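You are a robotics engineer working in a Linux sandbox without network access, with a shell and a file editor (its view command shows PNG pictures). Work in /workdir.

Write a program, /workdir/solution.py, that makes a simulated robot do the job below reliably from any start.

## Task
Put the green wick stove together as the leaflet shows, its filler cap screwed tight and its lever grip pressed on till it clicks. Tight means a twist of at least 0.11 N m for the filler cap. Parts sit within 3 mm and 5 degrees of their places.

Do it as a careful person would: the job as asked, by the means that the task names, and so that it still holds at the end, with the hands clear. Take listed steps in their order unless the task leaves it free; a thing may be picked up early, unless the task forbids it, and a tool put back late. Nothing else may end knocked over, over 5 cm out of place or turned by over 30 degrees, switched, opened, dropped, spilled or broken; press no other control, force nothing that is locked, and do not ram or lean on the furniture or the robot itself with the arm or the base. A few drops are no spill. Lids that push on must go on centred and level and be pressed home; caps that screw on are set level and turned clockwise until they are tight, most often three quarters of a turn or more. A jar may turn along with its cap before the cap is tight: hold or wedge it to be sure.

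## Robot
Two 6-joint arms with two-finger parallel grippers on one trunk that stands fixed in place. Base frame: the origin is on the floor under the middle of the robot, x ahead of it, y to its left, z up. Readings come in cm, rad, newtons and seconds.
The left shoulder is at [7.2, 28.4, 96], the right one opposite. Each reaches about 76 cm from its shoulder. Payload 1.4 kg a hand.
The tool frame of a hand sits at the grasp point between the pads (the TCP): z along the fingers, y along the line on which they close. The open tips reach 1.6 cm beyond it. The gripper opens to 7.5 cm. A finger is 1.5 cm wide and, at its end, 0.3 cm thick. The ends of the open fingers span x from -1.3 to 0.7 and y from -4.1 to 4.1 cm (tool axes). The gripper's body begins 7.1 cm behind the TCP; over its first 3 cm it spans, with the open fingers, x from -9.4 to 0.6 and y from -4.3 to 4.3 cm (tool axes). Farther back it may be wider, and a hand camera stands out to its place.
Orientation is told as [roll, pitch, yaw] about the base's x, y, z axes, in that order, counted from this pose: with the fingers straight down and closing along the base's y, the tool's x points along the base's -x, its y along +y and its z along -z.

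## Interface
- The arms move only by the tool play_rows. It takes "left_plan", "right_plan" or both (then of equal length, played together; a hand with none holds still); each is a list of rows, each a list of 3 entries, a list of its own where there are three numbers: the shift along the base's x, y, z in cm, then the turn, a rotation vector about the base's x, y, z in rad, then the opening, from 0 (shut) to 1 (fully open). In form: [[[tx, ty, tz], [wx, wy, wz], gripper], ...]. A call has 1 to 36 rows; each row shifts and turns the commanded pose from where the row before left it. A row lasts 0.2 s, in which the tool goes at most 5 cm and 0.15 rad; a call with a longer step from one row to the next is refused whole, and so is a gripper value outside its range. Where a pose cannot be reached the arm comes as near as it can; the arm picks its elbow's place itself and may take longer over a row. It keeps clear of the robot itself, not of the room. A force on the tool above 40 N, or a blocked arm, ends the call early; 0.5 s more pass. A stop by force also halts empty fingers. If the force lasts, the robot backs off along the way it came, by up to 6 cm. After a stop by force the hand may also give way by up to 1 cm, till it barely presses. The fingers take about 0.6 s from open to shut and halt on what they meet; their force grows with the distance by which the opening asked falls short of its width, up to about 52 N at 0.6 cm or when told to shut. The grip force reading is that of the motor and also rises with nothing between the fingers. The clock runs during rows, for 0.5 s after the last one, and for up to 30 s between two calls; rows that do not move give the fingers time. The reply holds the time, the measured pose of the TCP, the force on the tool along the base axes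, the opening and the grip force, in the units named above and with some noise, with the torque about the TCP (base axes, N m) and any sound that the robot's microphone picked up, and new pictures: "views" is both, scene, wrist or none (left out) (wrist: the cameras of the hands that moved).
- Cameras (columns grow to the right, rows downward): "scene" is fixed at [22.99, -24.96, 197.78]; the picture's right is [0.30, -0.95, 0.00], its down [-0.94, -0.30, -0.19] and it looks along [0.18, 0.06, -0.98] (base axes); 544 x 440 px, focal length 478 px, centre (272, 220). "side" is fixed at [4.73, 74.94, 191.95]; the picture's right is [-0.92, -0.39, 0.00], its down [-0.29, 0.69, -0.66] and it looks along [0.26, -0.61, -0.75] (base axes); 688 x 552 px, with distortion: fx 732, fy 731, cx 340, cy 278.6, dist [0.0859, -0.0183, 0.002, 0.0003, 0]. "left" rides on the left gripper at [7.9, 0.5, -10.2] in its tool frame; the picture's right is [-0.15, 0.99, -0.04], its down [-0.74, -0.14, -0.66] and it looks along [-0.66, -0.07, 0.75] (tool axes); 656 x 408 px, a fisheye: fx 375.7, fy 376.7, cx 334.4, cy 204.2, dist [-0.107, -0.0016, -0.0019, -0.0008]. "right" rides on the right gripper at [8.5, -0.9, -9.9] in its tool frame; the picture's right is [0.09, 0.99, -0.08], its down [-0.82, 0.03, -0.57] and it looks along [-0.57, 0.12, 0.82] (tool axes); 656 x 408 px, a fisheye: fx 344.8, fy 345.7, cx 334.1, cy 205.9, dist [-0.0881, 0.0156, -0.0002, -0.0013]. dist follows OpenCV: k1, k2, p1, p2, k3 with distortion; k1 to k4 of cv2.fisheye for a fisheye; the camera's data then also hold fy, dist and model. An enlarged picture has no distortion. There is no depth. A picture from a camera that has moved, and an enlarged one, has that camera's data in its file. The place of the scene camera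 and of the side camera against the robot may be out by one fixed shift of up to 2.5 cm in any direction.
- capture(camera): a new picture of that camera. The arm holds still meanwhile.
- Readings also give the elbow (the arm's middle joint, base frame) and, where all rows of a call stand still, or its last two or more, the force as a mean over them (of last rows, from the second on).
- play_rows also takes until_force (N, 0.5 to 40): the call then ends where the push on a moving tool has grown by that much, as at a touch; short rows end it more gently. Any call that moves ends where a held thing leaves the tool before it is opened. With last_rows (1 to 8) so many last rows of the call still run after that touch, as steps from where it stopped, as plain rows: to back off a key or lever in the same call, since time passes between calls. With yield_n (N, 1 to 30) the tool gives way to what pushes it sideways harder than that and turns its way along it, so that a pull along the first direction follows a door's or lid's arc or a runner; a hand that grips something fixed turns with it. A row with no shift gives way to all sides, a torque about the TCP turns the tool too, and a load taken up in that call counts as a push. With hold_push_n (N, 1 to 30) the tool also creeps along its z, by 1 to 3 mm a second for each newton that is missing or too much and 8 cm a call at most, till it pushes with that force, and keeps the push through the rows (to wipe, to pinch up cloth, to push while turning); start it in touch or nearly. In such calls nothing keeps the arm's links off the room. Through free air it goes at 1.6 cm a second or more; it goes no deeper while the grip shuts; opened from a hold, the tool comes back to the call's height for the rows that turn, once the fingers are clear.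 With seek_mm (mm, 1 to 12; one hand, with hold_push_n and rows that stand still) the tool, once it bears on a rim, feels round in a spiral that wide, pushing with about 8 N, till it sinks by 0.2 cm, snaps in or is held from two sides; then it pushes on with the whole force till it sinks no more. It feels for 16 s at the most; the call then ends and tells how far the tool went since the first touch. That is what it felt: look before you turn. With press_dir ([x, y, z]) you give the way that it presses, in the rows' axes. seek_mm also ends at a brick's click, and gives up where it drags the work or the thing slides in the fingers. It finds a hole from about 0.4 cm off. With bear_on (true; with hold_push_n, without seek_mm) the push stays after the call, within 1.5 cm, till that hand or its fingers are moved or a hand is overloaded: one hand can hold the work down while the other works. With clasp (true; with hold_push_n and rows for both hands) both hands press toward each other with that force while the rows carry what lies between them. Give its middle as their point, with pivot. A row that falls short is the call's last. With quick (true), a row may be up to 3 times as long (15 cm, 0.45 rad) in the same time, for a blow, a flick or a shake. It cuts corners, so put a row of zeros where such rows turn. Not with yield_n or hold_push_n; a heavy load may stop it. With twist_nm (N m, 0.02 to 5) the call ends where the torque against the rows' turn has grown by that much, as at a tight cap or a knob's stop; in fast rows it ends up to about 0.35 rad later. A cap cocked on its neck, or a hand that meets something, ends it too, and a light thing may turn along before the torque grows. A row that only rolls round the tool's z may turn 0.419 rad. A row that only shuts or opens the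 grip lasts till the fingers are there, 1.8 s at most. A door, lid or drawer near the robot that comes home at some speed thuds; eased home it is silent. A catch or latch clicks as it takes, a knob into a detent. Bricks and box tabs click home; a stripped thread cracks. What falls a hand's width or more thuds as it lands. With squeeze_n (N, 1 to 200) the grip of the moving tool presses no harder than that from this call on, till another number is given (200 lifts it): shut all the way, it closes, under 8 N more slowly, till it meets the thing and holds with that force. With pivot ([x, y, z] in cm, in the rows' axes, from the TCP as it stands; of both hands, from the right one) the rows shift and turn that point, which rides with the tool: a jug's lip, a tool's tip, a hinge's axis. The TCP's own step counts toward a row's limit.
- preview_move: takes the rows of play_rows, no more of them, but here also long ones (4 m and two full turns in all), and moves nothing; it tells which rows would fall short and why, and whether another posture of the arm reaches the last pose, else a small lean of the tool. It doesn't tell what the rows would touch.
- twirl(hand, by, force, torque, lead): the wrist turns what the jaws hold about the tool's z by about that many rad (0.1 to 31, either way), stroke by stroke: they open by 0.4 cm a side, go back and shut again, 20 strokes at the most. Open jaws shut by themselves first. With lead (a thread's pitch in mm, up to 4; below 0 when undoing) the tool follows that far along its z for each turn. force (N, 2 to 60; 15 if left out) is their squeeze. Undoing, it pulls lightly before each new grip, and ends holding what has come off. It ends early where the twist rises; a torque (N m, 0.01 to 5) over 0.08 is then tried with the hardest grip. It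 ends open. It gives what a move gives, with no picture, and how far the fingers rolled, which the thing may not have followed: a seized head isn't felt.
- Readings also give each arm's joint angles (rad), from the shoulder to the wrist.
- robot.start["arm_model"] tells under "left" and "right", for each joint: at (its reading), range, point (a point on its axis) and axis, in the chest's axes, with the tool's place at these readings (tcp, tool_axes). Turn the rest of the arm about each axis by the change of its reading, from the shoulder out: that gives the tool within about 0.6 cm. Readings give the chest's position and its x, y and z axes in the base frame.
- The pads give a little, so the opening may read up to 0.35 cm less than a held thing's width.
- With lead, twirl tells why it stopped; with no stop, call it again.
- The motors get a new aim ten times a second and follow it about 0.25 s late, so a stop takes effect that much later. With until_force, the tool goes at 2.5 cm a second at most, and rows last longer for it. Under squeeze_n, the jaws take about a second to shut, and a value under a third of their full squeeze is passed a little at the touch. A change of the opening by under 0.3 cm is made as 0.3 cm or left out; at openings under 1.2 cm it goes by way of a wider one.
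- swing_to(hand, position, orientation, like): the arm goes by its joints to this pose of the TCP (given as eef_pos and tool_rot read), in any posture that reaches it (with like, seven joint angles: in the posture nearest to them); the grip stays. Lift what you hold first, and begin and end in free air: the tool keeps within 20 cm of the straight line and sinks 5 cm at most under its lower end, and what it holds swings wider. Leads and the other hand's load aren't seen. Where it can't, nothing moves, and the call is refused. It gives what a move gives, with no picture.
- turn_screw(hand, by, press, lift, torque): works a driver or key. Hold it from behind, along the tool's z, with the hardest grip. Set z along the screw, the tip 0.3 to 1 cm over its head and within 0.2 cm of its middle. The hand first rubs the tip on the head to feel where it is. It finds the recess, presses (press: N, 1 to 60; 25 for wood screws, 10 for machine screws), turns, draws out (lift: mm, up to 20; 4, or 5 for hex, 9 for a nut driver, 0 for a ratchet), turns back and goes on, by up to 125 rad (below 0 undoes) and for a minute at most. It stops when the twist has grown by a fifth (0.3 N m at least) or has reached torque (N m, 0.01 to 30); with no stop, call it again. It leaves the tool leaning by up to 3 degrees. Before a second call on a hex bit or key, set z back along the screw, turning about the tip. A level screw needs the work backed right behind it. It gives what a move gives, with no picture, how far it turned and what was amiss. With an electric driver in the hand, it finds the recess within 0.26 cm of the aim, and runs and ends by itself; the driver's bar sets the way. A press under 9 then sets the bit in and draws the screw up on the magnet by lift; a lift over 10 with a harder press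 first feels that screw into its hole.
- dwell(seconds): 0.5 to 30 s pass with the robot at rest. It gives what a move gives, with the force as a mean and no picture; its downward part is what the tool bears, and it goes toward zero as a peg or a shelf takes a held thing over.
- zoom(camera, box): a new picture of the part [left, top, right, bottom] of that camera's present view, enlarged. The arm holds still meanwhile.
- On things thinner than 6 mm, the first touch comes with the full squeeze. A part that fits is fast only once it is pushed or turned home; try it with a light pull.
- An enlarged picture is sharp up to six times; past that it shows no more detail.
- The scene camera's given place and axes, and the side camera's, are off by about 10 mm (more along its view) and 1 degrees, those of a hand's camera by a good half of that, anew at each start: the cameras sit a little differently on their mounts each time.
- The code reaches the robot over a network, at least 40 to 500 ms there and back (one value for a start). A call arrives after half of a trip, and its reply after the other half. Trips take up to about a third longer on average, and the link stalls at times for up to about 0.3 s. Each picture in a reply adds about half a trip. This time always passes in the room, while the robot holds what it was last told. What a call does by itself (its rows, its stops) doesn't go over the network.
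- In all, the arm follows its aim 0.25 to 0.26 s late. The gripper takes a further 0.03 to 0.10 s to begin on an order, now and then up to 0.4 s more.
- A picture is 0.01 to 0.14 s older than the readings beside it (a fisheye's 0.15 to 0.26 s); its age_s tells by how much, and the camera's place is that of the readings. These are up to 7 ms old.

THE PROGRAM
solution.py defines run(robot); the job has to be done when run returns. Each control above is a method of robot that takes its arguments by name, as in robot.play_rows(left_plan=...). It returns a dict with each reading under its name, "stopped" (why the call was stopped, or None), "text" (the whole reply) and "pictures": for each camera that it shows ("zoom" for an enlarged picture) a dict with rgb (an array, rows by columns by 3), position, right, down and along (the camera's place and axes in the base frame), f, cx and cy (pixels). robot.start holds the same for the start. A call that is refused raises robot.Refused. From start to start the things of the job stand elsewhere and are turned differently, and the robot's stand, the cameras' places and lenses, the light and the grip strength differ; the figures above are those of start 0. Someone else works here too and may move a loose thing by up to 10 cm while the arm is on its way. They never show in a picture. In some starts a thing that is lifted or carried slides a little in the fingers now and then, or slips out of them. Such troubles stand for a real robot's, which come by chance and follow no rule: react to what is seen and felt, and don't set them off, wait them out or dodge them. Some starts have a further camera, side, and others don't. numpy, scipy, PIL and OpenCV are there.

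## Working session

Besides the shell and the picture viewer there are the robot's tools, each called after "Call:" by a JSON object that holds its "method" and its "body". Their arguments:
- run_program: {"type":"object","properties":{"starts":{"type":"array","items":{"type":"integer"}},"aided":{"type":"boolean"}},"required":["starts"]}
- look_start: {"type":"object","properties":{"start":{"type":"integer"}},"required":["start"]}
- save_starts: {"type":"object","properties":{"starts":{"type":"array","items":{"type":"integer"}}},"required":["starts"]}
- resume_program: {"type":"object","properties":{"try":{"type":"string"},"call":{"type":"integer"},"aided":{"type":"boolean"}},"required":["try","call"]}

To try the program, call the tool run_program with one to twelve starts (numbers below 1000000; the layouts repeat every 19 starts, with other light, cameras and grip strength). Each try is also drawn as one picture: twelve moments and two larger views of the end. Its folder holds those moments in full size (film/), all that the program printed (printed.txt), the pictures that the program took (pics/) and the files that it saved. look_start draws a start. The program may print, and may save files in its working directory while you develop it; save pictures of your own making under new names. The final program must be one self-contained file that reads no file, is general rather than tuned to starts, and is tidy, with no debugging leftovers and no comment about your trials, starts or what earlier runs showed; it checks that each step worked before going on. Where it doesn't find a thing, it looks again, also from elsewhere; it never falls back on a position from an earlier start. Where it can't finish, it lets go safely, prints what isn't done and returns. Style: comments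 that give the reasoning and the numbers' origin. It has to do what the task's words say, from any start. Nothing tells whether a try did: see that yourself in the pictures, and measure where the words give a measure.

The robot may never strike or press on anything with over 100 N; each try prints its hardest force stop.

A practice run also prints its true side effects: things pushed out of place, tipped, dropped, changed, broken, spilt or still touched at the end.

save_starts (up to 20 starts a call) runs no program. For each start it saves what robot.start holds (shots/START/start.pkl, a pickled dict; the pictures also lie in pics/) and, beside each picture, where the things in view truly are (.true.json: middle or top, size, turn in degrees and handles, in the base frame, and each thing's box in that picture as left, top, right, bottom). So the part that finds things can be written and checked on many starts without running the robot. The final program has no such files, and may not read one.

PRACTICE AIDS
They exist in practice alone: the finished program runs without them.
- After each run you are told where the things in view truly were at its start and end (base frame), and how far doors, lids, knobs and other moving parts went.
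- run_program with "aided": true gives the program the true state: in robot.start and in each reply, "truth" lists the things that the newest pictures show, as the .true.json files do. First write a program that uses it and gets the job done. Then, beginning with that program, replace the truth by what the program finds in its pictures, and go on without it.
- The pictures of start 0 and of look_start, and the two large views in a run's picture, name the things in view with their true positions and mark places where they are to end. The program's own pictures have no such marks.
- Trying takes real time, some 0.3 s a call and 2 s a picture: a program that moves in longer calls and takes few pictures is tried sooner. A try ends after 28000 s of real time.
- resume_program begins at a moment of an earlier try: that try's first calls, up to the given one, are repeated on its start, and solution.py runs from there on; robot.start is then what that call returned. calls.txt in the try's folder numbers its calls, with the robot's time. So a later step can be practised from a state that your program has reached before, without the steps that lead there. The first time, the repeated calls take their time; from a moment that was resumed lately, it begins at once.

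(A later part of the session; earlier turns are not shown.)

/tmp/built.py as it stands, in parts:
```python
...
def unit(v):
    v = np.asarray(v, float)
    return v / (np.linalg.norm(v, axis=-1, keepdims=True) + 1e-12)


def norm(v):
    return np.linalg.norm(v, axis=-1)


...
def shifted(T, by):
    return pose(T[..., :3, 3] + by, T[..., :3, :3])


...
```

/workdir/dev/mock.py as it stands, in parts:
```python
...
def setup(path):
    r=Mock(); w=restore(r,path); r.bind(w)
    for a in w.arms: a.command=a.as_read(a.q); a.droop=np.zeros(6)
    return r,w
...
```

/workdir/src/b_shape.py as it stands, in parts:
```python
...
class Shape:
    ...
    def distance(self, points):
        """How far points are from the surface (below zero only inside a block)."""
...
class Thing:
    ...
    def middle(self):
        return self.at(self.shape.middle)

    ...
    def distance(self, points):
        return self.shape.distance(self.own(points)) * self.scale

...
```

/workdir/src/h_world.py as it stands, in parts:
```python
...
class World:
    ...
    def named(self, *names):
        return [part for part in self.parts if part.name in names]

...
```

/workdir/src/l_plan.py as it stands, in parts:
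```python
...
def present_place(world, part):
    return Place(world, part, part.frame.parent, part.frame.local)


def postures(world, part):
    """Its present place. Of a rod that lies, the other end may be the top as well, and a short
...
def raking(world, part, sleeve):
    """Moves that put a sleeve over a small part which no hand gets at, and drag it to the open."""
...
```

```bash
cd /workdir; cat src/h_world.py src/k_survey.py
```

```text
from g_arm import *

# ---------------------------------------------------------------------------
# The room as the cameras have shown it
# ---------------------------------------------------------------------------

# The robot's own shelf and mast, measured in the scene camera's pictures.
TRUNK = Thing("trunk", Shape(box((-6.5, 16.8), (-44, 44), (79, 89), BLACK, edges=False),
                             box((-6.5, 1), (-3.5, 3.5), (89, 170), BLACK, edges=False)), np.eye(4))
NO_SLACK = np.zeros((6, 6))
NUDGED = spread([0.5, 0.5, 0.01], [0.001, 0.001, 0.05])  # what a touch may do to a standing thing
SHOWING = {"cap": 0.78}  # it mirrors the dark hand, and so only this share of its edges shows


def extent(*things):
    return np.concatenate([thing.at(thing.shape.extent) for thing in things])


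class Part(Thing):
    """A thing whose pose is a frame of the belief."""

    def __init__(self, world, name, parent, T, doubt):
        self.world, self.name, self.shape = world, name, SHAPES[name]
        self.frame = Frame(world.belief, parent, inv(parent.T) @ T, doubt)
        self.known = False  # whether it has ever been found
        self.refuted = []  # poses at which it seemed to be since it went missing, but wasn't
        self.like_post = 0.0  # for a rod: by how much a post suits its picture better than a wick
        self.searches = 0  # that were in vain
        self.home = None  # for a rack: where it stood before it first came along with a rod
        self.seat = None  # its place on the tank, once it is well in it

    @property
    def T(self):
        return self.frame.T

    @property
    def scale(self):
        return 1.0 if self.name == "leaflet" else self.world.scale


class World:
    def __init__(self, robot):
        self.robot, self.belief, self.random = robot, Belief(), np.random.default_rng(0)
        self.parts, self.missing, self.tank, self.sounds = [], [], None, []
        self.mishaps = 0  # since the last part went into its place
        self.pulled = False  # whether the tank has been pulled aside
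        self.top = None  # the edges of the area in which there surely is table
        # Only where the search begins: a table of the usual height, parts of about their size.
        self.table = Frame(self.belief, None, pose([0, 0, 74]), spread([0, 0, 1.2], 0))
        self.size = self.belief.take(spread([0.04, 0, 0], 0)).start
        self.arms = [Arm(self, "left"), Arm(self, "right")]
        self.cameras = {arm.side: arm.camera for arm in self.arms}
        for name in sorted({"scene", "side"} & set(robot.start["pictures"])):
            given = camera_pose(robot.start["pictures"][name])
            self.cameras[name] = Frame(self.belief, None, given, spread(1.8, 0.018))

    @property
    def scale(self):
        return 0.96 + self.belief.x[self.size]

    @property
    def fixed(self):
        return list(self.cameras)[2:]

    @property
    def level(self):
        return self.table.T[2, 3]

    def call(self, control, **arguments):
        try:
            reply = getattr(self.robot, control)(**arguments)
        except self.robot.Refused as refusal:
            raise Trouble(str(refusal)) from refusal
        self.sounds += [line for line in reply["text"].splitlines() if "heard" in line]
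        for arm in self.arms if control != "zoom" else ():
            arm.read(reply)
        return reply

    def other(self, arm):
        return self.arms[arm is self.arms[0]]

    def named(self, *names):
        return [part for part in self.parts if part.name in names]

    def on(self, frame):
        return [part for part in self.parts if part.frame.parent is frame]

    def owner(self, frame):
        return next((part for part in self.parts if part.frame is frame), None)

    def mislay(self, part):
        part.frame.put(self.table, part.T, NO_SLACK)
        self.parts.remove(part)
        self.missing.append(part)

    def lose(self, part):
        """Note that a part isn't where it was believed to be, and break off the step."""
        self.mislay(part)
        raise Trouble(f"the {part.name} isn't where it was")

    def add(self, name, parent, T, doubt):
        self.parts.append(Part(self, name, parent, T, doubt))
        return self.parts[-1]

    def things(self, *without):
        return [TRUNK] + [part.placed(part.T) for part in self.parts if part not in without]

    def scenery(self, *without):
        """All that can hide something from a camera."""
        things = self.things(*without)
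        for arm in self.arms:
            things.append(Balls(*arm.balls(arm.q, hand_balls(0)[:4])))
            things.append(Thing("hand", hand_shape(round(arm.gap, 1)), arm.T))
            if arm.held and arm.held.radius > 4:  # between the pads it lies in deep shadow
                things.append(Balls(apply(arm.T, [(0, 0, 0.4)]), np.array([1.7])))
        return things

    def zoom(self, name, window):
        picture = self.call("zoom", camera=name, box=[float(edge) for edge in window])
        return View(name, picture["pictures"]["zoom"], self.cameras[name].T)

    def close_up(self, name, points, margin=0.02):
        """An enlarged view of these points with `margin` rad to spare; None if out of sight."""
        lens = self.robot.start["pictures"][name]
        size = np.array(lens["rgb"].shape[1::-1])
        local = apply(inv(self.cameras[name].T), points)
        off_axis = np.minimum(np.arctan2(norm(local[:, :2]), local[:, 2]), 1.3)
        if lens.get("model") == "fisheye":
            off_axis *= 1 + lens["dist"][0] * off_axis ** 2
        else:
            off_axis = np.tan(off_axis)
        pixels = lens["f"] * off_axis[:, None] * unit(local[:, :2]) + [lens["cx"], lens["cy"]]
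        low, high = np.maximum(pixels.min(0), 0), np.minimum(pixels.max(0), size)
        if np.any(high < low + 2):
            return None
        # No finer than the sixfold that is sharp, nor than the shapes are true (14 cm a picture).
        half = max(np.max(high - low) / 2 + margin * lens["f"], size.min() / 12,
                   7 * lens["f"] / np.median(norm(local)))
        middle = (low + high) / 2
        return self.zoom(name, [*np.maximum(middle - half, 0), *np.minimum(middle + half, size)])

    def sensitivity(self, camera, part):
        """How the step of a part as a camera sees it depends on the belief."""
        J = part.frame.twists() - camera.twists()
        H = np.concatenate([J[:3] + np.cross(J[3:].T, part.T[:3, 3]).T, J[3:], 0 * J[:3]])
        H[6, self.size] = part.name != "leaflet"
        return H

    def doubt(self, view, part, slack=NO_SLACK):
        """The covariance of that step, if the part may have moved by `slack` on its parent."""
        H = self.sensitivity(self.cameras[view.name], part)
        own = H[:, part.frame.slot]
        swelling = 0.02 + 0.4 / view.detail(part.middle)
        return (H @ self.belief.P @ H.T + own @ slack @ own.T
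                + np.diag(np.square([0.012] * 3 + [0.0007] * 3 + [0.001] + [swelling] * 2)))

    def absorb(self, view, part, fit):
        """The iterated Kalman update from one fit."""
        belief, camera = self.belief, self.cameras[view.name]
        x, T, scale = belief.x.copy(), part.T, part.scale
        for _ in range(3):
            back = view.T @ inv(camera.T)
            axes = np.eye(STEP)
            axes[:3, :3] = axes[3:6, 3:6] = back[:3, :3]
            H, doubt = axes @ self.sensitivity(camera, part), axes @ self.doubt(view, part) @ axes.T
            base = np.r_[between(T, back @ part.T), part.scale - scale, 0, 0] - H @ (belief.x - x)
            gain = belief.P @ H.T @ np.linalg.inv(fit.information @ doubt + np.eye(STEP))
            belief.x = x + gain @ (fit.pull - fit.information @ base)
        belief.P -= gain @ (fit.information @ H @ belief.P)
        belief.P = (belief.P + belief.P.T) / 2
        view.T = camera.T

    def match(self, view, part, slack):
        """The best fit of a part near where it is believed; None if it can't be seen there."""
        view.T = self.cameras[view.name].T
        thing, others, doubt = part.placed(part.T), self.scenery(part), self.doubt(view, part, slack)
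        outline = Outline(view, thing, others, most=150)
        if len(outline) < 15 or outline.share < 0.12:
            return None
        fit = Fit(view, thing, others, doubt, np.zeros(STEP), (6, 4, 3, 2, 2))
        for step in rough_steps(view, thing, others, doubt) if fit.support < 0.85 else ():
            found = Fit(view, thing, others, doubt, step, (9, 6, 4, 3, 2, 2))
            if found.support > fit.support + 0.04 and found.count > fit.count / 2:
                fit = found
            if fit.support > 0.8:
                break
        fit.support /= SHOWING.get(part.name, 1)
        slides = part.name in RODS and part.frame.parent in self.arms
        return lengthwise(view, thing, others, doubt, fit) if slides else fit

    def sight(self, view, part, slack=NO_SLACK, need=0.55):
        """Learn from a view of a part, which may have moved by `slack`. True if the picture
        bears it out, False if it doesn't, None if the part is hidden from this camera."""
        fit = view and self.match(view, part, slack)
        if fit is None:
            return None
        if fit.support < need:
            return False
        if fit.surprise(self.doubt(view, part, slack)) + 4 < fit.surprise(self.doubt(view, part)):
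            if fit.support < 0.65 or (fit.outline.share < 0.25 and fit.count < 150):
                return None  # too poor a glimpse to prove a move
            part.frame.loosen(slack)
        self.absorb(view, part, fit)
        return True

    def locate(self, views, part, slack):
        """Whether the views bear a part out; None if none shows its place. One view alone may be
        fooled. So if they disagree or show a move, each gets its turn to lead, once the part is
        kept to its place, and the outcome counts that suits them all best."""
        belief, outcomes = self.belief, []
        x, P, guess = belief.x, belief.P, part.frame.guess
        for lead, leeway in [*((lead, slack) for lead in range(len(views))), (0, NO_SLACK)]:
            belief.x, belief.P, part.frame.guess, votes = x.copy(), P.copy(), guess, []
            for view in views[lead:] + views[:lead]:
                verdict = self.sight(view, part, leeway / 9 ** sum(votes))
                votes += [] if verdict is None else [verdict]
            if not outcomes and all(votes) and part.frame.guess is guess:
                return bool(votes) or None
            margins = np.array([self.margin(view, part) for view in views])
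            outcomes.append((margins, belief.x, belief.P, part.frame.guess))
        margins, belief.x, belief.P, part.frame.guess = max(outcomes, key=lambda it: it[0].sum())
        return bool(np.maximum(margins, -0.2).sum() >= 0)  # a clear view outweighs a blind one

    def margin(self, view, part):
        """The share of a part's edges that a view shows just where they are believed to be, less
        the share that may come about by chance."""
        view.T = self.cameras[view.name].T
        fit = Fit(view, part.placed(part.T), self.scenery(part), self.doubt(view, part),
                  np.zeros(STEP), (3, 2))
        is_seen = fit.count >= 15 and fit.outline.share >= 0.12
        return fit.support / SHOWING.get(part.name, 1) - 0.6 if is_seen else 0.0

    def look(self, slacks, points=None, cameras=None):
        """Locate parts, each of which may have moved by its slack, with the nearest camera first."""
        points = extent(*slacks) if points is None else points
        names = sorted(cameras or self.cameras,
                       key=lambda name: norm(self.cameras[name].T[:3, 3] - points.mean(0)))
        views = list(filter(None, (self.close_up(name, points) for name in names)))
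        return [self.locate(views, part, slack) for part, slack in slacks.items()]
from j_route import *

# ---------------------------------------------------------------------------
# The first look round, and getting to know the robot's own errors
# ---------------------------------------------------------------------------

ANYWHERE = spread([2.5, 2.5, 0.01], [0.001, 0.001, 0.15])
IN_RACK = spread([0.08, 0.08, 0.05], [0.02, 0.02, 0])  # the holes are wider than the rods
SWEEP = [(47.0, y) for y in range(-74, 80, 25)]  # pictures round these cover the work area
SURE = 0.62  # the merit that true finds pass in a close-up


def panorama(world, name):
    """All that a fixed camera sees, three times as sharp: nine enlarged pictures joined."""
    third = np.array(world.robot.start["pictures"][name]["rgb"].shape[1::-1]) / 3
    tiles = [world.zoom(name, [*third * tile, *third * tile + third]) for tile in np.ndindex(3, 3)]
    f = np.median([tile.f for tile in tiles])
    low = f * np.min([-(tile.centre + 0.5) / tile.f for tile in tiles], 0)
    high = f * np.max([(tile.size - tile.centre - 0.5) / tile.f for tile in tiles], 0)
    width, height = np.round(high - low).astype(int)
    rgb = np.zeros((height, width, 3), np.uint8)
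    for tile in tiles:
        placing = np.c_[np.eye(2) * f / tile.f, -low - 0.5 - tile.centre * f / tile.f]
        cv2.warpAffine(np.ascontiguousarray(tile.rgb), placing, (width, height), rgb,
                       borderMode=cv2.BORDER_TRANSPARENT)
    return View(name, dict(rgb=rgb, f=f, cx=-low[0], cy=-low[1]), tiles[0].T)


def spot(world, view, part, ways):
    """Search a view for a part and check the best finds in a close-up: merit and pose."""
    area = WORK_AREA + [35 * (part.name == "leaflet"), 0]
    checked = [(0.0, T) for T in (np.eye(4), *part.refuted)]
    for merit, T in Hunt(world, view, part, area).finds(ways):
        thing, enough = part.placed(T), len(checked) > len(part.refuted) + 3
        if merit < max([0.45] + [best - 0.25 for best, _ in checked]) or enough:
            break
        if all(norm(thing.middle - part.placed(old).middle) > 2 for _, old in checked):
            close = world.close_up(view.name, extent(thing), 0.03) or view
            checked.append(Hunt(world, close, part, area).finds(ways, around(thing.middle, 1.6))[0])
    return max(checked, key=lambda found: found[0])


def find(world, view, part, ways):
    """Where on the table a view shows a part with all that stands on it; else None."""
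    last, riders = part.T, world.on(part.frame)
    shapes = guises(part, riders)
    world.parts = [other for other in world.parts if other not in riders]
    for part.shape in shapes:
        merit, T = spot(world, view, part, ways)
        if merit >= SURE:
            break
    part.shape = SHAPES[part.name]
    world.parts += riders
    part.frame.put(world.table, last, NO_SLACK)
    return T if merit >= SURE else None


def sweep(world, places=SWEEP):
    """Views of the table from the hands' cameras, for what the fixed ones don't show."""
    for arm in world.arms:
        for target in np.insert(places, 2, world.level, 1):
            if abs(target[1] - arm.linkage.foot[1, 3]) < 45:
                poses = varied(arm, viewpoints(world, arm, target, 6)[0], 2)
                for _ in tour(world, arm, poses, 5):
                    yield world.close_up(arm.side, target + circle(24, 8))
        park(world, arm)


def check_cameras(world, tank):
    """Tie the fixed cameras to the tank, and do without a side camera that doesn't show it."""
    for name in world.fixed:
        view = world.close_up(name, extent(tank), 0.06)
        if not world.sight(view, tank, need=0.7) and name == "side":
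            del world.cameras[name]


def calibrate(world, arm, tank):
    """The hands are read some degrees off. Views of the tank from many postures tell by what."""
    poses = varied(arm, viewpoints(world, arm, tank.middle, 7)[0], 9)
    for turn, _ in enumerate(tour(world, arm, poses, 6)):
        view = world.close_up(arm.side, extent(tank), 0.12 if turn < 2 else 0.03)
        # The filter's first steps are too long for its linear model: trust them less.
        world.belief.fade(arm.play, 0, arm.PLAY * max(1, 4 - turn) ** 2)
        world.sight(view, tank, need=0.7)
        world.belief.fade(arm.play, 0, arm.PLAY)
    park(world, arm)


def fill(world, rack, cameras):
    """Stand a rod in each hole. The three that look the most like posts are taken for them."""
    holes, leads = rack.at(RACK_HOLES[rack.name]), []
    views = [world.close_up(name, np.r_[holes, holes + 15 * UP]) for name in cameras]
    for hole in holes:
        leads.append(0.0)
        for view, name in itertools.product(filter(None, views), RODS):
            thing = Thing(name, SHAPES[name], pose(hole), world.scale)
            outline = Outline(view, thing, world.scenery())
            if len(outline) > 8:
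                leads[-1] += np.mean(outline.search(5)[1]) * (1 if name == "post" else -1)
    for hole, lead in zip(holes, leads):
        rod = world.add("wick", rack.frame, pose(hole), IN_RACK)
        rod.known, rod.like_post = True, lead
    for rank, rod in enumerate(sorted(world.named(*RODS), key=lambda rod: -rod.like_post)):
        rod.name = "post" if rank < len(SOCKETS) else "wick"
        rod.shape = SHAPES[rod.name]


def search(world, views, needed):
    """Go through views for the missing parts, resting in their usual way, till these are seen."""
    for view in filter(None, views):
        for part in list(world.missing):
            T = find(world, view, part, rests(part.name)[:1])
            if T is None:
                continue
            part.frame.put(world.table, T, ANYWHERE)
            if part.name != "leaflet":
                world.look({part: NO_SLACK}, cameras=[view.name])
            admit(world, part, sorted({view.name, *world.fixed}))
            if part is world.tank:
                check_cameras(world, part)
        if all(part.known for part in needed):
            return


def admit(world, part, cameras):
    world.missing.remove(part)
    world.parts.append(part)
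    if part.name in RACK_HOLES and not part.known:
        fill(world, part, cameras)
    part.known, part.searches = True, 0


def vacancies(world, part):
    """The seats and the holes in racks that are free for a part: their bases, and poses on these."""
    places = [(world.tank, seat) for seat in seats(part.name, part.scale) if part.name in SEAT_DEPTH]
    for rack in world.named(*RACK_HOLES) if part.name in RODS else ():
        places += [(rack, hole) for hole in pose(np.array(RACK_HOLES[rack.name]) * part.scale)]
    rivals = [other for other in world.named(part.name, *RODS) if other is not part]
    return [(base, local) for base, local in places
            if all(norm((base.T @ local - other.T)[:3, 3]) > 1.5 for other in rivals)]


def lookouts(world, place):
    """Views to search for what was last at that place, the cheapest first."""
    for name in 2 * world.fixed:
        for arm in world.arms:
            park(world, arm)
        yield panorama(world, name)
    yield from sweep(world, [place[:2]])
    yield from sweep(world)


def leads(world, part):
    """Where a missing part may be, as frames and poses. It may have fallen over, and if it was
    last over a hole or a seat, it may have dropped into that."""
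    for base, local in vacancies(world, part):
        if norm((base.T @ local - part.T)[:2, 3]) < 1.4:
            yield base.frame, respun(part.name, base.T @ local, part.T)
    for view in filter(None, lookouts(world, part.middle)):
        T = find(world, view, part, rests(part.name))
        if T is not None:
            yield world.table, T


def play(part):
    """How far off a part may come to rest when it is let go. A wick's tube leaves it little."""
    guided = part.name == "wick" and part.frame.parent is not part.world.table
    return IN_RACK if guided else spread([0.4, 0.4, 0.3], 0.05)


def examine(world, part, base, T):
    """Whether a missing part is at T, as all cameras see it, those of the hands from near by."""
    last = part.T
    part.frame.put(base, T, ON_TABLE if base is world.table else IN_RACK)
    top = np.r_[part.middle[:2], extent(part)[:, 2].max() + 0.5]
    for arm in world.arms:
        with contextlib.suppress(Trouble):
            watch(world, arm, top, [world.other(arm).T])
    if world.look({part: play(part)})[0]:
        return True
    part.refuted.append(T)
    part.frame.put(world.table, last, NO_SLACK)
    return False


def retrieve(world):
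    """Search for each missing part, but give it up after the second time."""
    for part in [part for part in world.missing if part.searches < 2]:
        part.searches += 1
        if any(examine(world, part, *lead) for lead in leads(world, part)):
            admit(world, part, list(world.cameras))
        part.refuted = []
    if world.tank in world.missing:
        raise Trouble("the tank is nowhere to be seen")


def survey(world):
    for arm in world.arms:
        park(world, arm)
    names = ["tank", "ring", "stand", "shield", "wide sleeve", "leaflet", "narrow sleeve",
             "long rack", "short rack", "spreader", "grip", "cap"]  # the plainest to see first
    world.missing = [Part(world, name, world.table, np.eye(4), ANYWHERE) for name in names]
    needed = [part for part in world.missing if part.name != "leaflet"]  # that is just in the way
    world.tank = needed[0]
    search(world, (panorama(world, name) for name in ("scene", "side") if name in world.fixed), needed)
    if not world.tank.known:
        search(world, sweep(world), [world.tank])
    if not world.tank.known:
        raise Trouble("the tank is nowhere to be seen")
    for arm in world.arms:
        calibrate(world, arm, world.tank)
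    world.missing = [part for part in needed if not part.known]
    retrieve(world)
    world.top = ConvexHull(extent(*world.parts)[:, :2]).equations


def displaced(world, parts, cameras):
    """Those parts that aren't where they were: a glance at all, a close look at doubtful ones."""
    parts = [part for part in parts if part.name != "leaflet"]
    views = [world.close_up(name, extent(*parts)) for name in cameras if parts]
    for part in parts:
        fits = (world.match(view, part, NO_SLACK) for view in filter(None, views))
        if any(fit and fit.support < 0.55 for fit in fits) and world.look({part: NUDGED}) == [False]:
            yield part


def take_stock(world):
    """Someone may have moved a thing: see if all is in its place, and look round for what isn't."""
    strays = list(displaced(world, world.on(world.table), ["scene"]))
    for part in strays:
        world.mislay(part)
    if strays or world.mishaps:
        retrieve(world)
```

```bash
cd /workdir; awk '$1>=78' runs/034_start85/log.txt | cut -c1-230 | head -90; ls runs/034_start85 | head -60
```

```text
79  see#31 right tank True sup 0.83 n585 sh0.50 step [-0.09  0.17 -0.14] [ 0.28  0.   -0.14] sw -0.003 
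80    tank [60.32 -7.84 78.3 ] yaw 83
80    ring [ 67.92 -51.36  74.89] yaw 93
80    stand [55.13 18.69 74.82] yaw 84
80    shield [ 71.27 -27.73  78.21] yaw 2
80    wide sleeve [ 45.34 -32.76  77.74] yaw -0
80    leaflet [97.5  14.83 86.24] yaw -8
80    narrow sleeve [55.6  37.96 77.27] yaw -7
80    long rack [39.07 14.02 75.64] yaw 93
80    wick [41.24  9.07 79.24] yaw 0
80    wick [37.49  8.85 79.24] yaw 0
80    wick [41.04 12.45 79.24] yaw 0
80    post [37.3  12.22 80.87] yaw 0
80    wick [40.85 15.82 79.24] yaw 0
80    post [37.1  15.6  80.87] yaw 0
80    wick [40.65 19.19 79.24] yaw 0
80    wick [36.9  18.97 79.24] yaw 0
80    short rack [ 50.11 -47.12  75.64] yaw 65
80    wick [ 48.33 -50.95  79.24] yaw 0
80    wick [ 50.11 -47.12  79.24] yaw 0
80    post [ 51.89 -43.29  80.87] yaw 0
80    spreader [ 56.16 -34.21  74.87] yaw -0
80    grip [74.4  -9.04 74.43] yaw -74
80    cap [40.77 30.62 74.45] yaw 0
80 scale 0.9350 level 73.53
80 left zeros [1.01 0.38 0.33 1.75 2.08 3.55] sd [0.75 0.21 0.41 0.4  0.09 0.5 ] cam [ 0.56 -0.62  0.33] sd [0.1  0.14 0.17]
80 right zeros [ 0.38 -0.15 -0.23 -5.43  0.56 -1.92] sd [0.75 0.21 0.41 0.39 0.1  0.53] cam [ 1.06  0.14 -0.23] sd [0.12 0.17 0.19]
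80 rods [-0.61, -0.59, -0.55, -0.53, -0.52, -0.5, -0.5, -0.49, 0.81, 0.88, 0.92]
80 CHECKPOINT survey sim 224.3 real 796
80 CHECKPOINT 80 sim 224.3 real 796
90  see#32 right tank True sup 0.78 n600 sh0.57 step [ 0.02 -0.02  0.02] [ 0.15 -0.09 -0.14] sw -0.012 
90  see#33 left tank True sup 0.88 n600 sh0.64 step [-0.09 -0.13  0.02] [-0.08  0.06 -0.14] sw 0.005 
90  see#34 side tank True sup 0.89 n510 sh0.45 step [-0.    0.01  0.01] [-0.    0.02  0.01] sw 0.007 
90  see#35 scene tank True sup 0.90 n510 sh0.45 step [-0.   -0.    0.01] [ 0.01 -0.01  0.02] sw 0.011 
92  settle right 0.085 calls 2 F [-0.7 -1.4  0.6] strain [-0.17 -0.09  0.  ]
94  settle right 0.089 calls 1 F [-0.5  1.   0.3] strain [ 0.   -0.05 -0.16]
110  see#36 right tank True sup 0.78 n590 sh0.51 step [ 0.33  0.01 -0.02] [ 0.12 -0.08  0.81] sw -0.012 
110  see#37 left tank True sup 0.88 n600 sh0.66 step [-0.11 -0.08  0.01] [-0.04  0.01 -0.01] sw -0.004 
110  see#38 side tank True sup 0.91 n485 sh0.43 step [-0.03 -0.02  0.  ] [-0.    0.01 -0.01] sw 0.001 
110  see#39 scene tank True sup 0.90 n538 sh0.47 step [-0.01  0.    0.01] [ 0.01 -0.02  0.01] sw 0.011 
110 CHECKPOINT 110 sim 276.6 real 875
111 TROUBLE no hand can get the grip to a place @ make_room:164 gaps [7.51, 3.63]
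111 CHECKPOINT t111 sim 276.6 real 897
117 CHECKPOINT 117 sim 306.6 real 911
118 TROUBLE no hand can get the grip to a place @ make_room:164 gaps [7.51, 3.63]
118 CHECKPOINT t118 sim 306.6 real 930
122 CHECKPOINT 122 sim 321.6 real 937
123 TROUBLE no hand can get the grip to a place @ make_room:164 gaps [7.51, 3.63]
123 CHECKPOINT t123 sim 321.6 real 951
127 CHECKPOINT 127 sim 336.4 real 958
128 TROUBLE no hand can get the grip to a place @ make_room:164 gaps [7.51, 3.63]
128 CHECKPOINT t128 sim 336.4 real 975
132 CHECKPOINT 132 sim 351.5 real 982
133 TROUBLE no hand can get the grip to a place @ make_room:164 gaps [7.51, 3.63]
133 CHECKPOINT t133 sim 351.5 real 996
137 CHECKPOINT 137 sim 365.4 real 1002
138 TROUBLE no hand can get the grip to a place @ make_room:164 gaps [7.51, 3.63]
138 CHECKPOINT t138 sim 365.4 real 1013
142 CHECKPOINT 142 sim 380.3 real 1021
143 TROUBLE no hand can get the grip to a place @ make_room:164 gaps [7.51, 3.63]
143 CHECKPOINT t143 sim 380.3 real 1040
147 CHECKPOINT 147 sim 395.0 real 1048
148 TROUBLE no hand can get the grip to a place @ make_room:164 gaps [7.51, 3.63]
148 CHECKPOINT t148 sim 395.0 real 1061
156 END sim 414.1 real 1072 cpu 217
calls.txt
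ck_110.pkl
ck_117.pkl
ck_122.pkl
ck_127.pkl
ck_132.pkl
ck_137.pkl
ck_142.pkl
ck_147.pkl
ck_80.pkl
ck_survey.pkl
ck_t111.pkl
ck_t118.pkl
ck_t123.pkl
ck_t128.pkl
ck_t133.pkl
ck_t138.pkl
ck_t143.pkl
ck_t148.pkl
film
film.png
log.txt
pics
printed.txt
s0001.jpg
s0002.jpg
s0003.jpg
s0004.jpg
s0005.jpg
s0006.jpg
s0007.jpg
s0008.jpg
s0009.jpg
s0010.jpg
s0011.jpg
s0012.jpg
s0013.jpg
s0014.jpg
s0015.jpg
s0016.jpg
s0017.jpg
s0018.jpg
s0019.jpg
s0020.jpg
s0021.jpg
s0022.jpg
s0023.jpg
s0024.jpg
s0025.jpg
s0026.jpg
s0027.jpg
s0028.jpg
s0029.jpg
s0030.jpg
s0031.jpg
s0032.jpg
s0033.jpg
s0034.jpg
s0035.jpg
s0036.jpg
```

```bash
cd /workdir; sed -n 90,112p runs/034_start85/calls.txt | cut -c1-260; cat dev/harness.py | head -150; cat dev/mock.py
```

```text
90 247.6 s zoom
91 249.8 s play_rows
92 251.0 s play_rows
93 252.9 s play_rows
94 254.1 s play_rows
95 255.4 s play_rows
96 257.4 s play_rows
97 259.3 s play_rows
98 261.2 s play_rows
99 263.2 s play_rows
100 265.1 s play_rows
101 267.0 s play_rows
102 269.0 s play_rows
103 270.9 s play_rows
104 273.1 s play_rows
105 274.4 s play_rows
106 276.6 s play_rows
107 276.8 s zoom
108 277.1 s zoom
109 277.5 s zoom
110 277.9 s zoom
111 278.9 s zoom
112 289.4 s play_rows
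"""Dev wrapper: logs calls and sightings of the program in src/ without touching it."""
import sys,time,pickle,os,json,glob,importlib,traceback,re
sys.path[:0]=['/workdir/src','/workdir/tools','/workdir/dev']
import numpy as np, cv2
np.set_printoptions(precision=2,suppress=True,linewidth=220)
S=dict(n=0,f=None,k=0,truth={},t=0,t0=time.time())
def log(*a):
    if S['f'] is None: S['f']=open('log.txt','w',buffering=1)
    print('%d'%S['n'],*a,file=S['f'])
class Spy:
    def __init__(s,robot): s.r=robot; s.start=robot.start; s.Refused=robot.Refused
    def __getattr__(s,k):
        if k.startswith('__') or k=='r': raise AttributeError(k)
        def f(**kw):
            try: r=getattr(s.r,k)(**kw)
            except s.Refused as e: S['n']+=1; log('REFUSED',k,e); raise
            S['n']+=1; S['t']=r.get('time_s',S['t'])
            if r.get('truth'): S['truth']=r['truth']
            extra=[l for l in r['text'].split('\n') if l.strip() and not re.match(r'(time_s|left_|right_|chest |left joints|right joints|stops so far)',l)] if 'time_s' in r else []
            if extra or r.get('stopped'): log('TEXT',k,r.get('stopped'),' | '.join(extra)[:400])
            if 'out of reach' in r['text']: log('  AT',*[(r[a+'_eef_pos'],r[a+'_tool_rot'],r[a+'_joint angles'] if a+'_joint angles' in r else '') for a in('left','right')],[v[:14] for v in kw.values()] if 0 else '')
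            return r
        return f
def draw(v,ols):
    im=v.rgb[:,:,::-1].copy()
    for o in ols:
        if not len(o): continue
        px=v.project(o.thing.at(o.own)); ok=o.search(2.)[1]>.33
        for p,k in zip(px,ok): cv2.circle(im,tuple(np.round(p*8).astype(int)),7,(255,255,0) if k else (255,0,255),-1,cv2.LINE_AA,3)
    return im[::-1,::-1] if v.name in('left','right') else im
def patch(M):
    W=M.World; sight,match,settle=W.sight,W.match,M.Arm.settle
    def match2(s,*a,**k): S['fit']=match(s,*a,**k); return S['fit']
    def sight2(s,view,part,*a,**k):
        S['fit']=None; L0=part.frame.local; g0=part.frame.guess; C=view and s.cameras[view.name].T
        r=sight(s,view,part,*a,**k); f=S['fit']; S['k']+=1
        if f and f.count:
            log(' see#%d'%S['k'],view.name,part.name,r,'sup %.2f n%d sh%.2f'%(f.support,f.count,f.outline.share),'step',f.step[:3],f.step[3:6]/M.DEG,'sw %.3f'%f.step[7],'LOOSE' if part.frame.guess is not g0 else '')
            T=view.T; view.T=C; cv2.imwrite('s%04d.jpg'%S['k'],draw(view,[f.outline]),[1,80]); view.T=T
        else: log(' see',view and view.name,part.name,r)
        return r
    locate=W.locate
    def locate2(s,views,part,slack):
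        k=S['k']; T=part.T; r=locate(s,views,part,slack)
        if S['k']-k>len(views): e=M.between(T,part.T); log('  VOTE',part.name,r,e[:3],e[3:]/M.DEG,[round(float(s.margin(v,part)+.6),2) for v in views])
        return r
    W.locate=locate2
    def settle2(s,*a,**k):
        n=S['n']; r=settle(s,*a,**k); log(' settle',s.side,'%.3f'%r,'calls',S['n']-n,'F',s.force,'strain',s.strain[:3]); return r
    W.match,W.sight,M.Arm.settle=match2,sight2,settle2
def save(world,tag):
    r=world.robot; world.robot=None; pickle.dump((world,r.start,S['n']+S.get('base',0)),open(f'ck_{tag}.pkl','wb')); world.robot=r
    log('CHECKPOINT',tag,'sim',S['t'],'real',round(time.time()-S['t0']))
def restore(robot,path):
    world,start,S['base']=pickle.load(open(path,'rb')); robot.start=start; world.robot=robot
    import f_parts
    for p in world.parts: p.shape=f_parts.SHAPES[p.name]
    world.top=f_parts.ConvexHull(np.concatenate([p.at(p.shape.extent)[:,:2] for p in world.parts])).equations if not hasattr(world,'top') else world.top
    for a in world.arms: a.__dict__.pop('strain',0); a.__dict__.setdefault('droop',np.zeros(6)); a.__dict__.setdefault('command',a.as_read(a.q))
    D=world.__dict__
    for k,v in dict(random=np.random.default_rng(0),missing=[],sounds=[],mishaps=0,pulled=False).items(): D.setdefault(k,v)
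    if 'tank' not in D: world.tank=world.named('tank')[0]
    for p in world.parts+world.missing: p.__dict__.setdefault('known',True); p.__dict__.setdefault('refuted',[]); p.__dict__.setdefault('home',None); p.__dict__.setdefault('searches',0)
    for a in world.arms: a.__dict__.setdefault('width',a.gap+.1); a.shoulder=f_parts.Balls(a.linkage.foot[None,:3,3],np.array([5.5])); a.linkage.limits[2,0]=a.linkage.crook+0.2
    return world
def report(world):
    for p in world.parts: log('  ',p.name,p.middle,'yaw %.0f'%np.degrees(np.arctan2(p.T[1,0],p.T[0,0])))
    b=world.belief; log('scale %.4f level %.2f'%(world.scale,world.level))
    for a in world.arms: log(a.side,'zeros',b.x[a.zeros]*57.3,'sd',np.sqrt(np.diag(b.P)[a.zeros])*57.3,'cam',b.x[a.camera.slot][:3],'sd',np.sqrt(np.diag(b.P)[a.camera.slot][:3]))

def patch2(M):
    """log the job's steps and keep a checkpoint before each move"""
    import k_survey,m_handle,l_plan,j_route
    carry,inspect,get_clear,spot,survey,advance=M.carry,M.inspect,M.get_clear,k_survey.spot,M.survey,M.advance
    def advance2(w,name): save(w,str(S['n']+S.get('base',0))); advance(w,name)
    def carry2(w,m):
        log('=====',m.part.name,m.arm.side,'q %.2f'%m.value,'pinch',m.index[1],'tilt',round(M.TILTS[m.index[2]]/M.DEG),m.part.T[:3,3],m.target.T[:3,3],'SEAT' if m.target.is_seat else 'stop','cpu',round(time.process_time())); carry(w,m)
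    def inspect2(w,p):
        e=M.between(M.respun(p.name,p.seat,p.frame.local),p.frame.local); log('RESULT',p.name,'%.2f'%M.misfit(p,w.tank.T@p.seat),e[:3],e[3:]/M.DEG); inspect(w,p)
    def get_clear2(w):
        if sys.exc_info()[0]: log('TROUBLE',sys.exc_info()[1],'@',' '.join('%s:%d'%(f.name,f.lineno) for f in traceback.extract_tb(sys.exc_info()[2])[3:]),'gaps',[a.gap for a in w.arms]); save(w,'t%d'%(S['n']+S.get('base',0)))
        get_clear(w)
    ex=k_survey.examine
    def ex2(w,p,b,T): r=ex(w,p,b,T); log('EXAMINE',p.name,r,T[:3,3]); return r
    k_survey.examine=ex2
    def spot2(w,v,p,*a): r=spot(w,v,p,*a); log('SPOT',v.name,p.name,'%.2f'%r[0],r[1][:3,3],'up %.1f'%r[1][2,2]); return r
    def survey2(w): survey(w); report(w); log('rods',sorted(round(float(p.like_post),2) for p in w.named('wick','post'))); save(w,'survey')
    M.carry,M.inspect,M.get_clear,k_survey.spot,M.survey,M.advance=carry2,inspect2,get_clear2,spot2,survey2,advance2
    D=M.Delivery; check,sink,bear,hold=D.check,D.sink,M.Arm.bear,m_handle.take_hold
    def check2(s): r=check(s); log('  check %.2f h %.2f gap %.2f'%(r,s.height,s.arm.gap)); return r
    def sink2(s,*a): r=sink(s,*a); log('  sink',r if r else 'BLOCKED','h %.2f'%s.height,s.arm.force); return r
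    def bear2(s,T,F,p,**k): bear(s,T,F,p,**k); log('  bear %.0f z %.2f'%(F[2],s.T[2,3]),s.force,'Mz',s.moment[2])
    def hold2(a,p,*k): hold(a,p,*k); log('  hold',p.name,a.gap)
    D.check,D.sink,M.Arm.bear,m_handle.take_hold=check2,sink2,bear2,hold2
def full(robot,ck=None,steps=None,before=None):
    import n_job as M
    patch(M); patch2(M); robot=Spy(robot)
    if steps: M.STEPS=steps
    if ck:
        w=restore(robot,'/workdir/runs/'+ck); M.World=lambda r: w; M.survey=before or (lambda w: None)
    try: M.run(robot)
    except Exception: log('CRASH',traceback.format_exc()); print('CRASH')
    log('END sim',S['t'],'real',round(time.time()-S['t0']),'cpu',round(time.process_time()))
def old_view(w,run,call):
    """the zoom picture of that call as a View, with its arm put where it was"""
    from PIL import Image; import n_job as M
    z=[int(l.split()[0]) for l in open(run+'/calls.txt') if l.split()[-1]=='zoom']
    fs=sorted(glob.glob(run+'/pics/*_zoom.png'),key=lambda f:int(os.path.basename(f).split('_')[0])); f=fs[z.index(call)-len(z)]
    d=json.load(open(f[:-3]+'json')); d['rgb']=np.array(Image.open(f).convert('RGB')); C=M.camera_pose(d)
    def cost(n):
        c=w.cameras[n]
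        return M.norm(C[:3,3]-(c.T if c.parent is None else c.parent.foot.T)[:3,3])
    name=min(w.cameras,key=cost)
    for l in open(run+'/log.txt'):
        p=l.split()
        if p[0]==str(call) and p[1].startswith('see'): name=p[2]; break
    c=w.cameras[name]
    if c.parent is not None:
        a=c.parent; a.q=a.linkage.inverse(M.inv(a.linkage.foot)@C@M.inv(c.guess)); a.links=a.q+a.linkage.sag(a.q)
    return M.View(name,d,c.T)
"""Offline smoke test: perfect robot, no pictures. python dev/mock.py runs/X [runs/Y ...]"""
from harness import *
import harness, n_job as M
from n_job import *
class Mock:
    class Refused(Exception): pass
    def bind(s,w): s.w=w; s.T={a.side:a.as_read(a.q) for a in w.arms}; s.gap={a.side:a.gap for a in w.arms}; s.rows=0; s.path=[]; s.n=0; s.low=0
    def reply(s):
        r=dict(stopped=None,text='heard: snap')
        for k,T in s.T.items(): r.update({k+'_eef_pos':T[:3,3],k+'_tool_rot':Rotation.from_matrix(T[:3,:3]@FINGERS_DOWN.T).as_euler('xyz'),k+'_finger_gap':s.gap[k],k+'_ft_force':[0,0,0],k+'_moment':[0,0,.4*(s.n>45)]})
        return r
    def dwell(s,**k): return s.reply()
    def play_rows(s,**k):
        for a in s.w.arms:
            rows=k.get(a.side+'_plan',[]); assert len(rows)<=36
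            for d,r,g in rows:
                assert norm(d)<=5 and norm(r)<=.15 and 0<=g<=1,(d,r,g); s.T[a.side]=nudge(s.T[a.side],np.r_[d,r]); s.rows+=1; s.path.append((a.side,s.T[a.side]))
            if rows:
                s.gap[a.side]=g*7.5
                if g==0:
                    s.gap[a.side]=a.width-.1
        return s.reply()
def setup(path):
    r=Mock(); w=restore(r,path); r.bind(w)
    for a in w.arms: a.command=a.as_read(a.q); a.droop=np.zeros(6)
    return r,w
World.close_up=lambda s,*a,**k:None
World.match=lambda s,*a,**k:None
World.look=lambda s,slacks,*a,**k:[True]*len(slacks)
def bear(s,T,F,p,**k): s.world.robot.n+=1; s.follow(s.joints(shifted(T,-.02*UP)),3.)
Arm.bear=bear
import k_survey
def ret(w):
    for p in list(w.missing): admit(w,p,[])
k_survey.retrieve=ret
OUT=[]; carry0=M.carry
def carry2(w,m):
    w.robot.part=m.part; OUT.append('%s:%s%s%s/%.2f'%(m.part.name[:3],m.arm.side[0],'' if m.target.is_seat else '>','D'*int(m.target.drop),m.value)); carry0(w,m)
M.carry=carry2
def go(r,w):
    M.World=lambda r:w; M.survey=lambda w:None; OUT.clear(); M.print=lambda *a:OUT.append('!'+a[0]+'!') if 'put together' not in a[0] and '!'+a[0]+'!' not in OUT[-1:] else None; t0=time.time(); M.run(r)
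    return '%ds %drows '%(time.time()-t0,r.rows)+' '.join(o for o in OUT if o[0]=='!' or '>' in o or float(o[-4:])<.6)
if __name__=='__main__':
    for d in sys.argv[1:]:
        if os.path.exists(d+'/ck_survey.pkl'): print(d[-2:],go(*setup(d+'/ck_survey.pkl')),flush=True)
```

View /workdir/runs/034_start85/s0039.jpg

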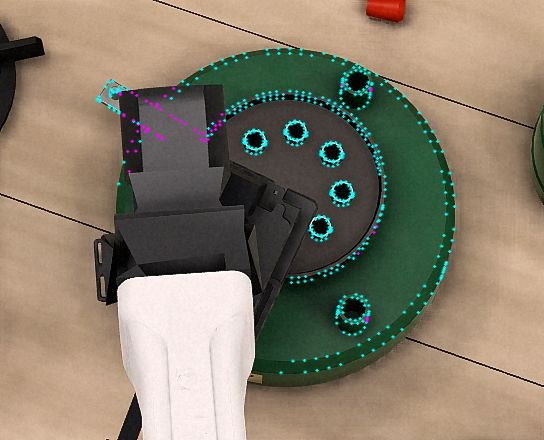

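```bash
cd /workdir/dev; cat > x4.py <<'E'
from mock import *
for pull in (0,0.5,1.0,1.5):
    r,w=setup('../runs/034_start85/ck_110.pkl')
    t=w.tank; g=w.named('grip')[0]
    knob = max(t.at([NECK, *SOCKETS + 3 * UP]), key=lambda top: norm(top - g.middle))
    way=unit((knob - t.T[:3, 3]) * [1, 1, 0])
    t.frame.put(w.table,shifted(t.T,pull*way),NO_SLACK)
    print('pull',pull,'way',way,'tank',t.T[:3,3],'grip',g.middle,'dist',t.distance(g.middle[None]),'direct',[round(s.serves.max(),2) for s in postures(w,g)])
    for sl in w.named(*SLEEVES):
        ms=list(raking(w,g,sl)); print(' ',sl.name,'bore',round(sl.bore,1),len(ms),[round(m.value,3) for m in ms],'src',round(present_place(w,sl).serves.max(),2))
E
python x4.py
```

```text
pull 0 way [-0.99  0.1   0.  ] tank [57.22 -9.35 73.51] grip [74.3  -9.02 74.42] dist [5.93] direct [np.float64(0.0), np.float64(0.0), np.float64(0.0)]
  wide sleeve bore 4.5 5 [np.float64(0.0), np.float64(0.0), np.float64(0.0), np.float64(0.0), np.float64(0.0)] src 1.09
  narrow sleeve bore 2.5 12 [np.float64(0.0), np.float64(0.0), np.float64(0.0), np.float64(0.0), np.float64(0.0), np.float64(0.0), np.float64(0.0), np.float64(0.0), np.float64(0.0), np.float64(0.0), np.float64(0.0), np.float64(0.0)] src 1.07
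  shield bore 5.6 5 [np.float64(0.0), np.float64(0.0), np.float64(0.0), np.float64(0.0), np.float64(0.0)] src 1.01
pull 0.5 way [-0.99  0.1   0.  ] tank [56.72 -9.3  73.51] grip [74.3  -9.02 74.42] dist [6.42] direct [np.float64(0.0), np.float64(0.0), np.float64(0.0)]
  wide sleeve bore 4.5 6 [np.float64(0.0), np.float64(0.0), np.float64(0.0), np.float64(0.0), np.float64(0.0), np.float64(0.0)] src 1.09
  narrow sleeve bore 2.5 12 [np.float64(0.0), np.float64(0.0), np.float64(0.0), np.float64(0.0), np.float64(0.0), np.float64(0.0), np.float64(0.0), np.float64(0.0), np.float64(0.0), np.float64(0.0), np.float64(0.0), np.float64(0.0)] src 1.07
  shield bore 5.6 7 [np.float64(0.0), np.float64(0.0), np.float64(0.0), np.float64(0.0), np.float64(0.058), np.float64(0.0), np.float64(0.0)] src 1.01
pull 1.0 way [-0.99  0.1   0.  ] tank [56.22 -9.25 73.51] grip [74.3  -9.02 74.42] dist [6.92] direct [np.float64(0.0), np.float64(0.0), np.float64(0.0)]
  wide sleeve bore 4.5 7 [np.float64(0.0), np.float64(0.0), np.float64(0.0), np.float64(0.0), np.float64(0.0), np.float64(0.0), np.float64(0.0)] src 1.09
  narrow sleeve bore 2.5 12 [np.float64(0.0), np.float64(0.0), np.float64(0.0), np.float64(0.0), np.float64(0.0), np.float64(0.0), np.float64(0.0), np.float64(0.0), np.float64(0.0), np.float64(0.0), np.float64(0.0), np.float64(0.0)] src 1.07
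  shield bore 5.6 7 [np.float64(0.0), np.float64(0.0), np.float64(0.0), np.float64(0.0), np.float64(0.074), np.float64(0.028), np.float64(0.0)] src 1.01
pull 1.5 way [-0.99  0.1   0.  ] tank [55.72 -9.2  73.51] grip [74.3  -9.02 74.42] dist [7.42] direct [np.float64(0.0), np.float64(0.0), np.float64(0.0)]
  wide sleeve bore 4.5 7 [np.float64(0.0), np.float64(0.0), np.float64(0.0), np.float64(0.0), np.float64(0.0), np.float64(0.0), np.float64(0.0)] src 1.09
  narrow sleeve bore 2.5 12 [np.float64(0.0), np.float64(0.0), np.float64(0.0), np.float64(0.0), np.float64(0.0), np.float64(0.0), np.float64(0.0), np.float64(0.0), np.float64(0.0), np.float64(0.0), np.float64(0.0), np.float64(0.0)] src 1.07
  shield bore 5.6 7 [np.float64(0.0), np.float64(0.0), np.float64(0.0), np.float64(0.0), np.float64(0.077), np.float64(0.033), np.float64(0.0)] src 1.01
```

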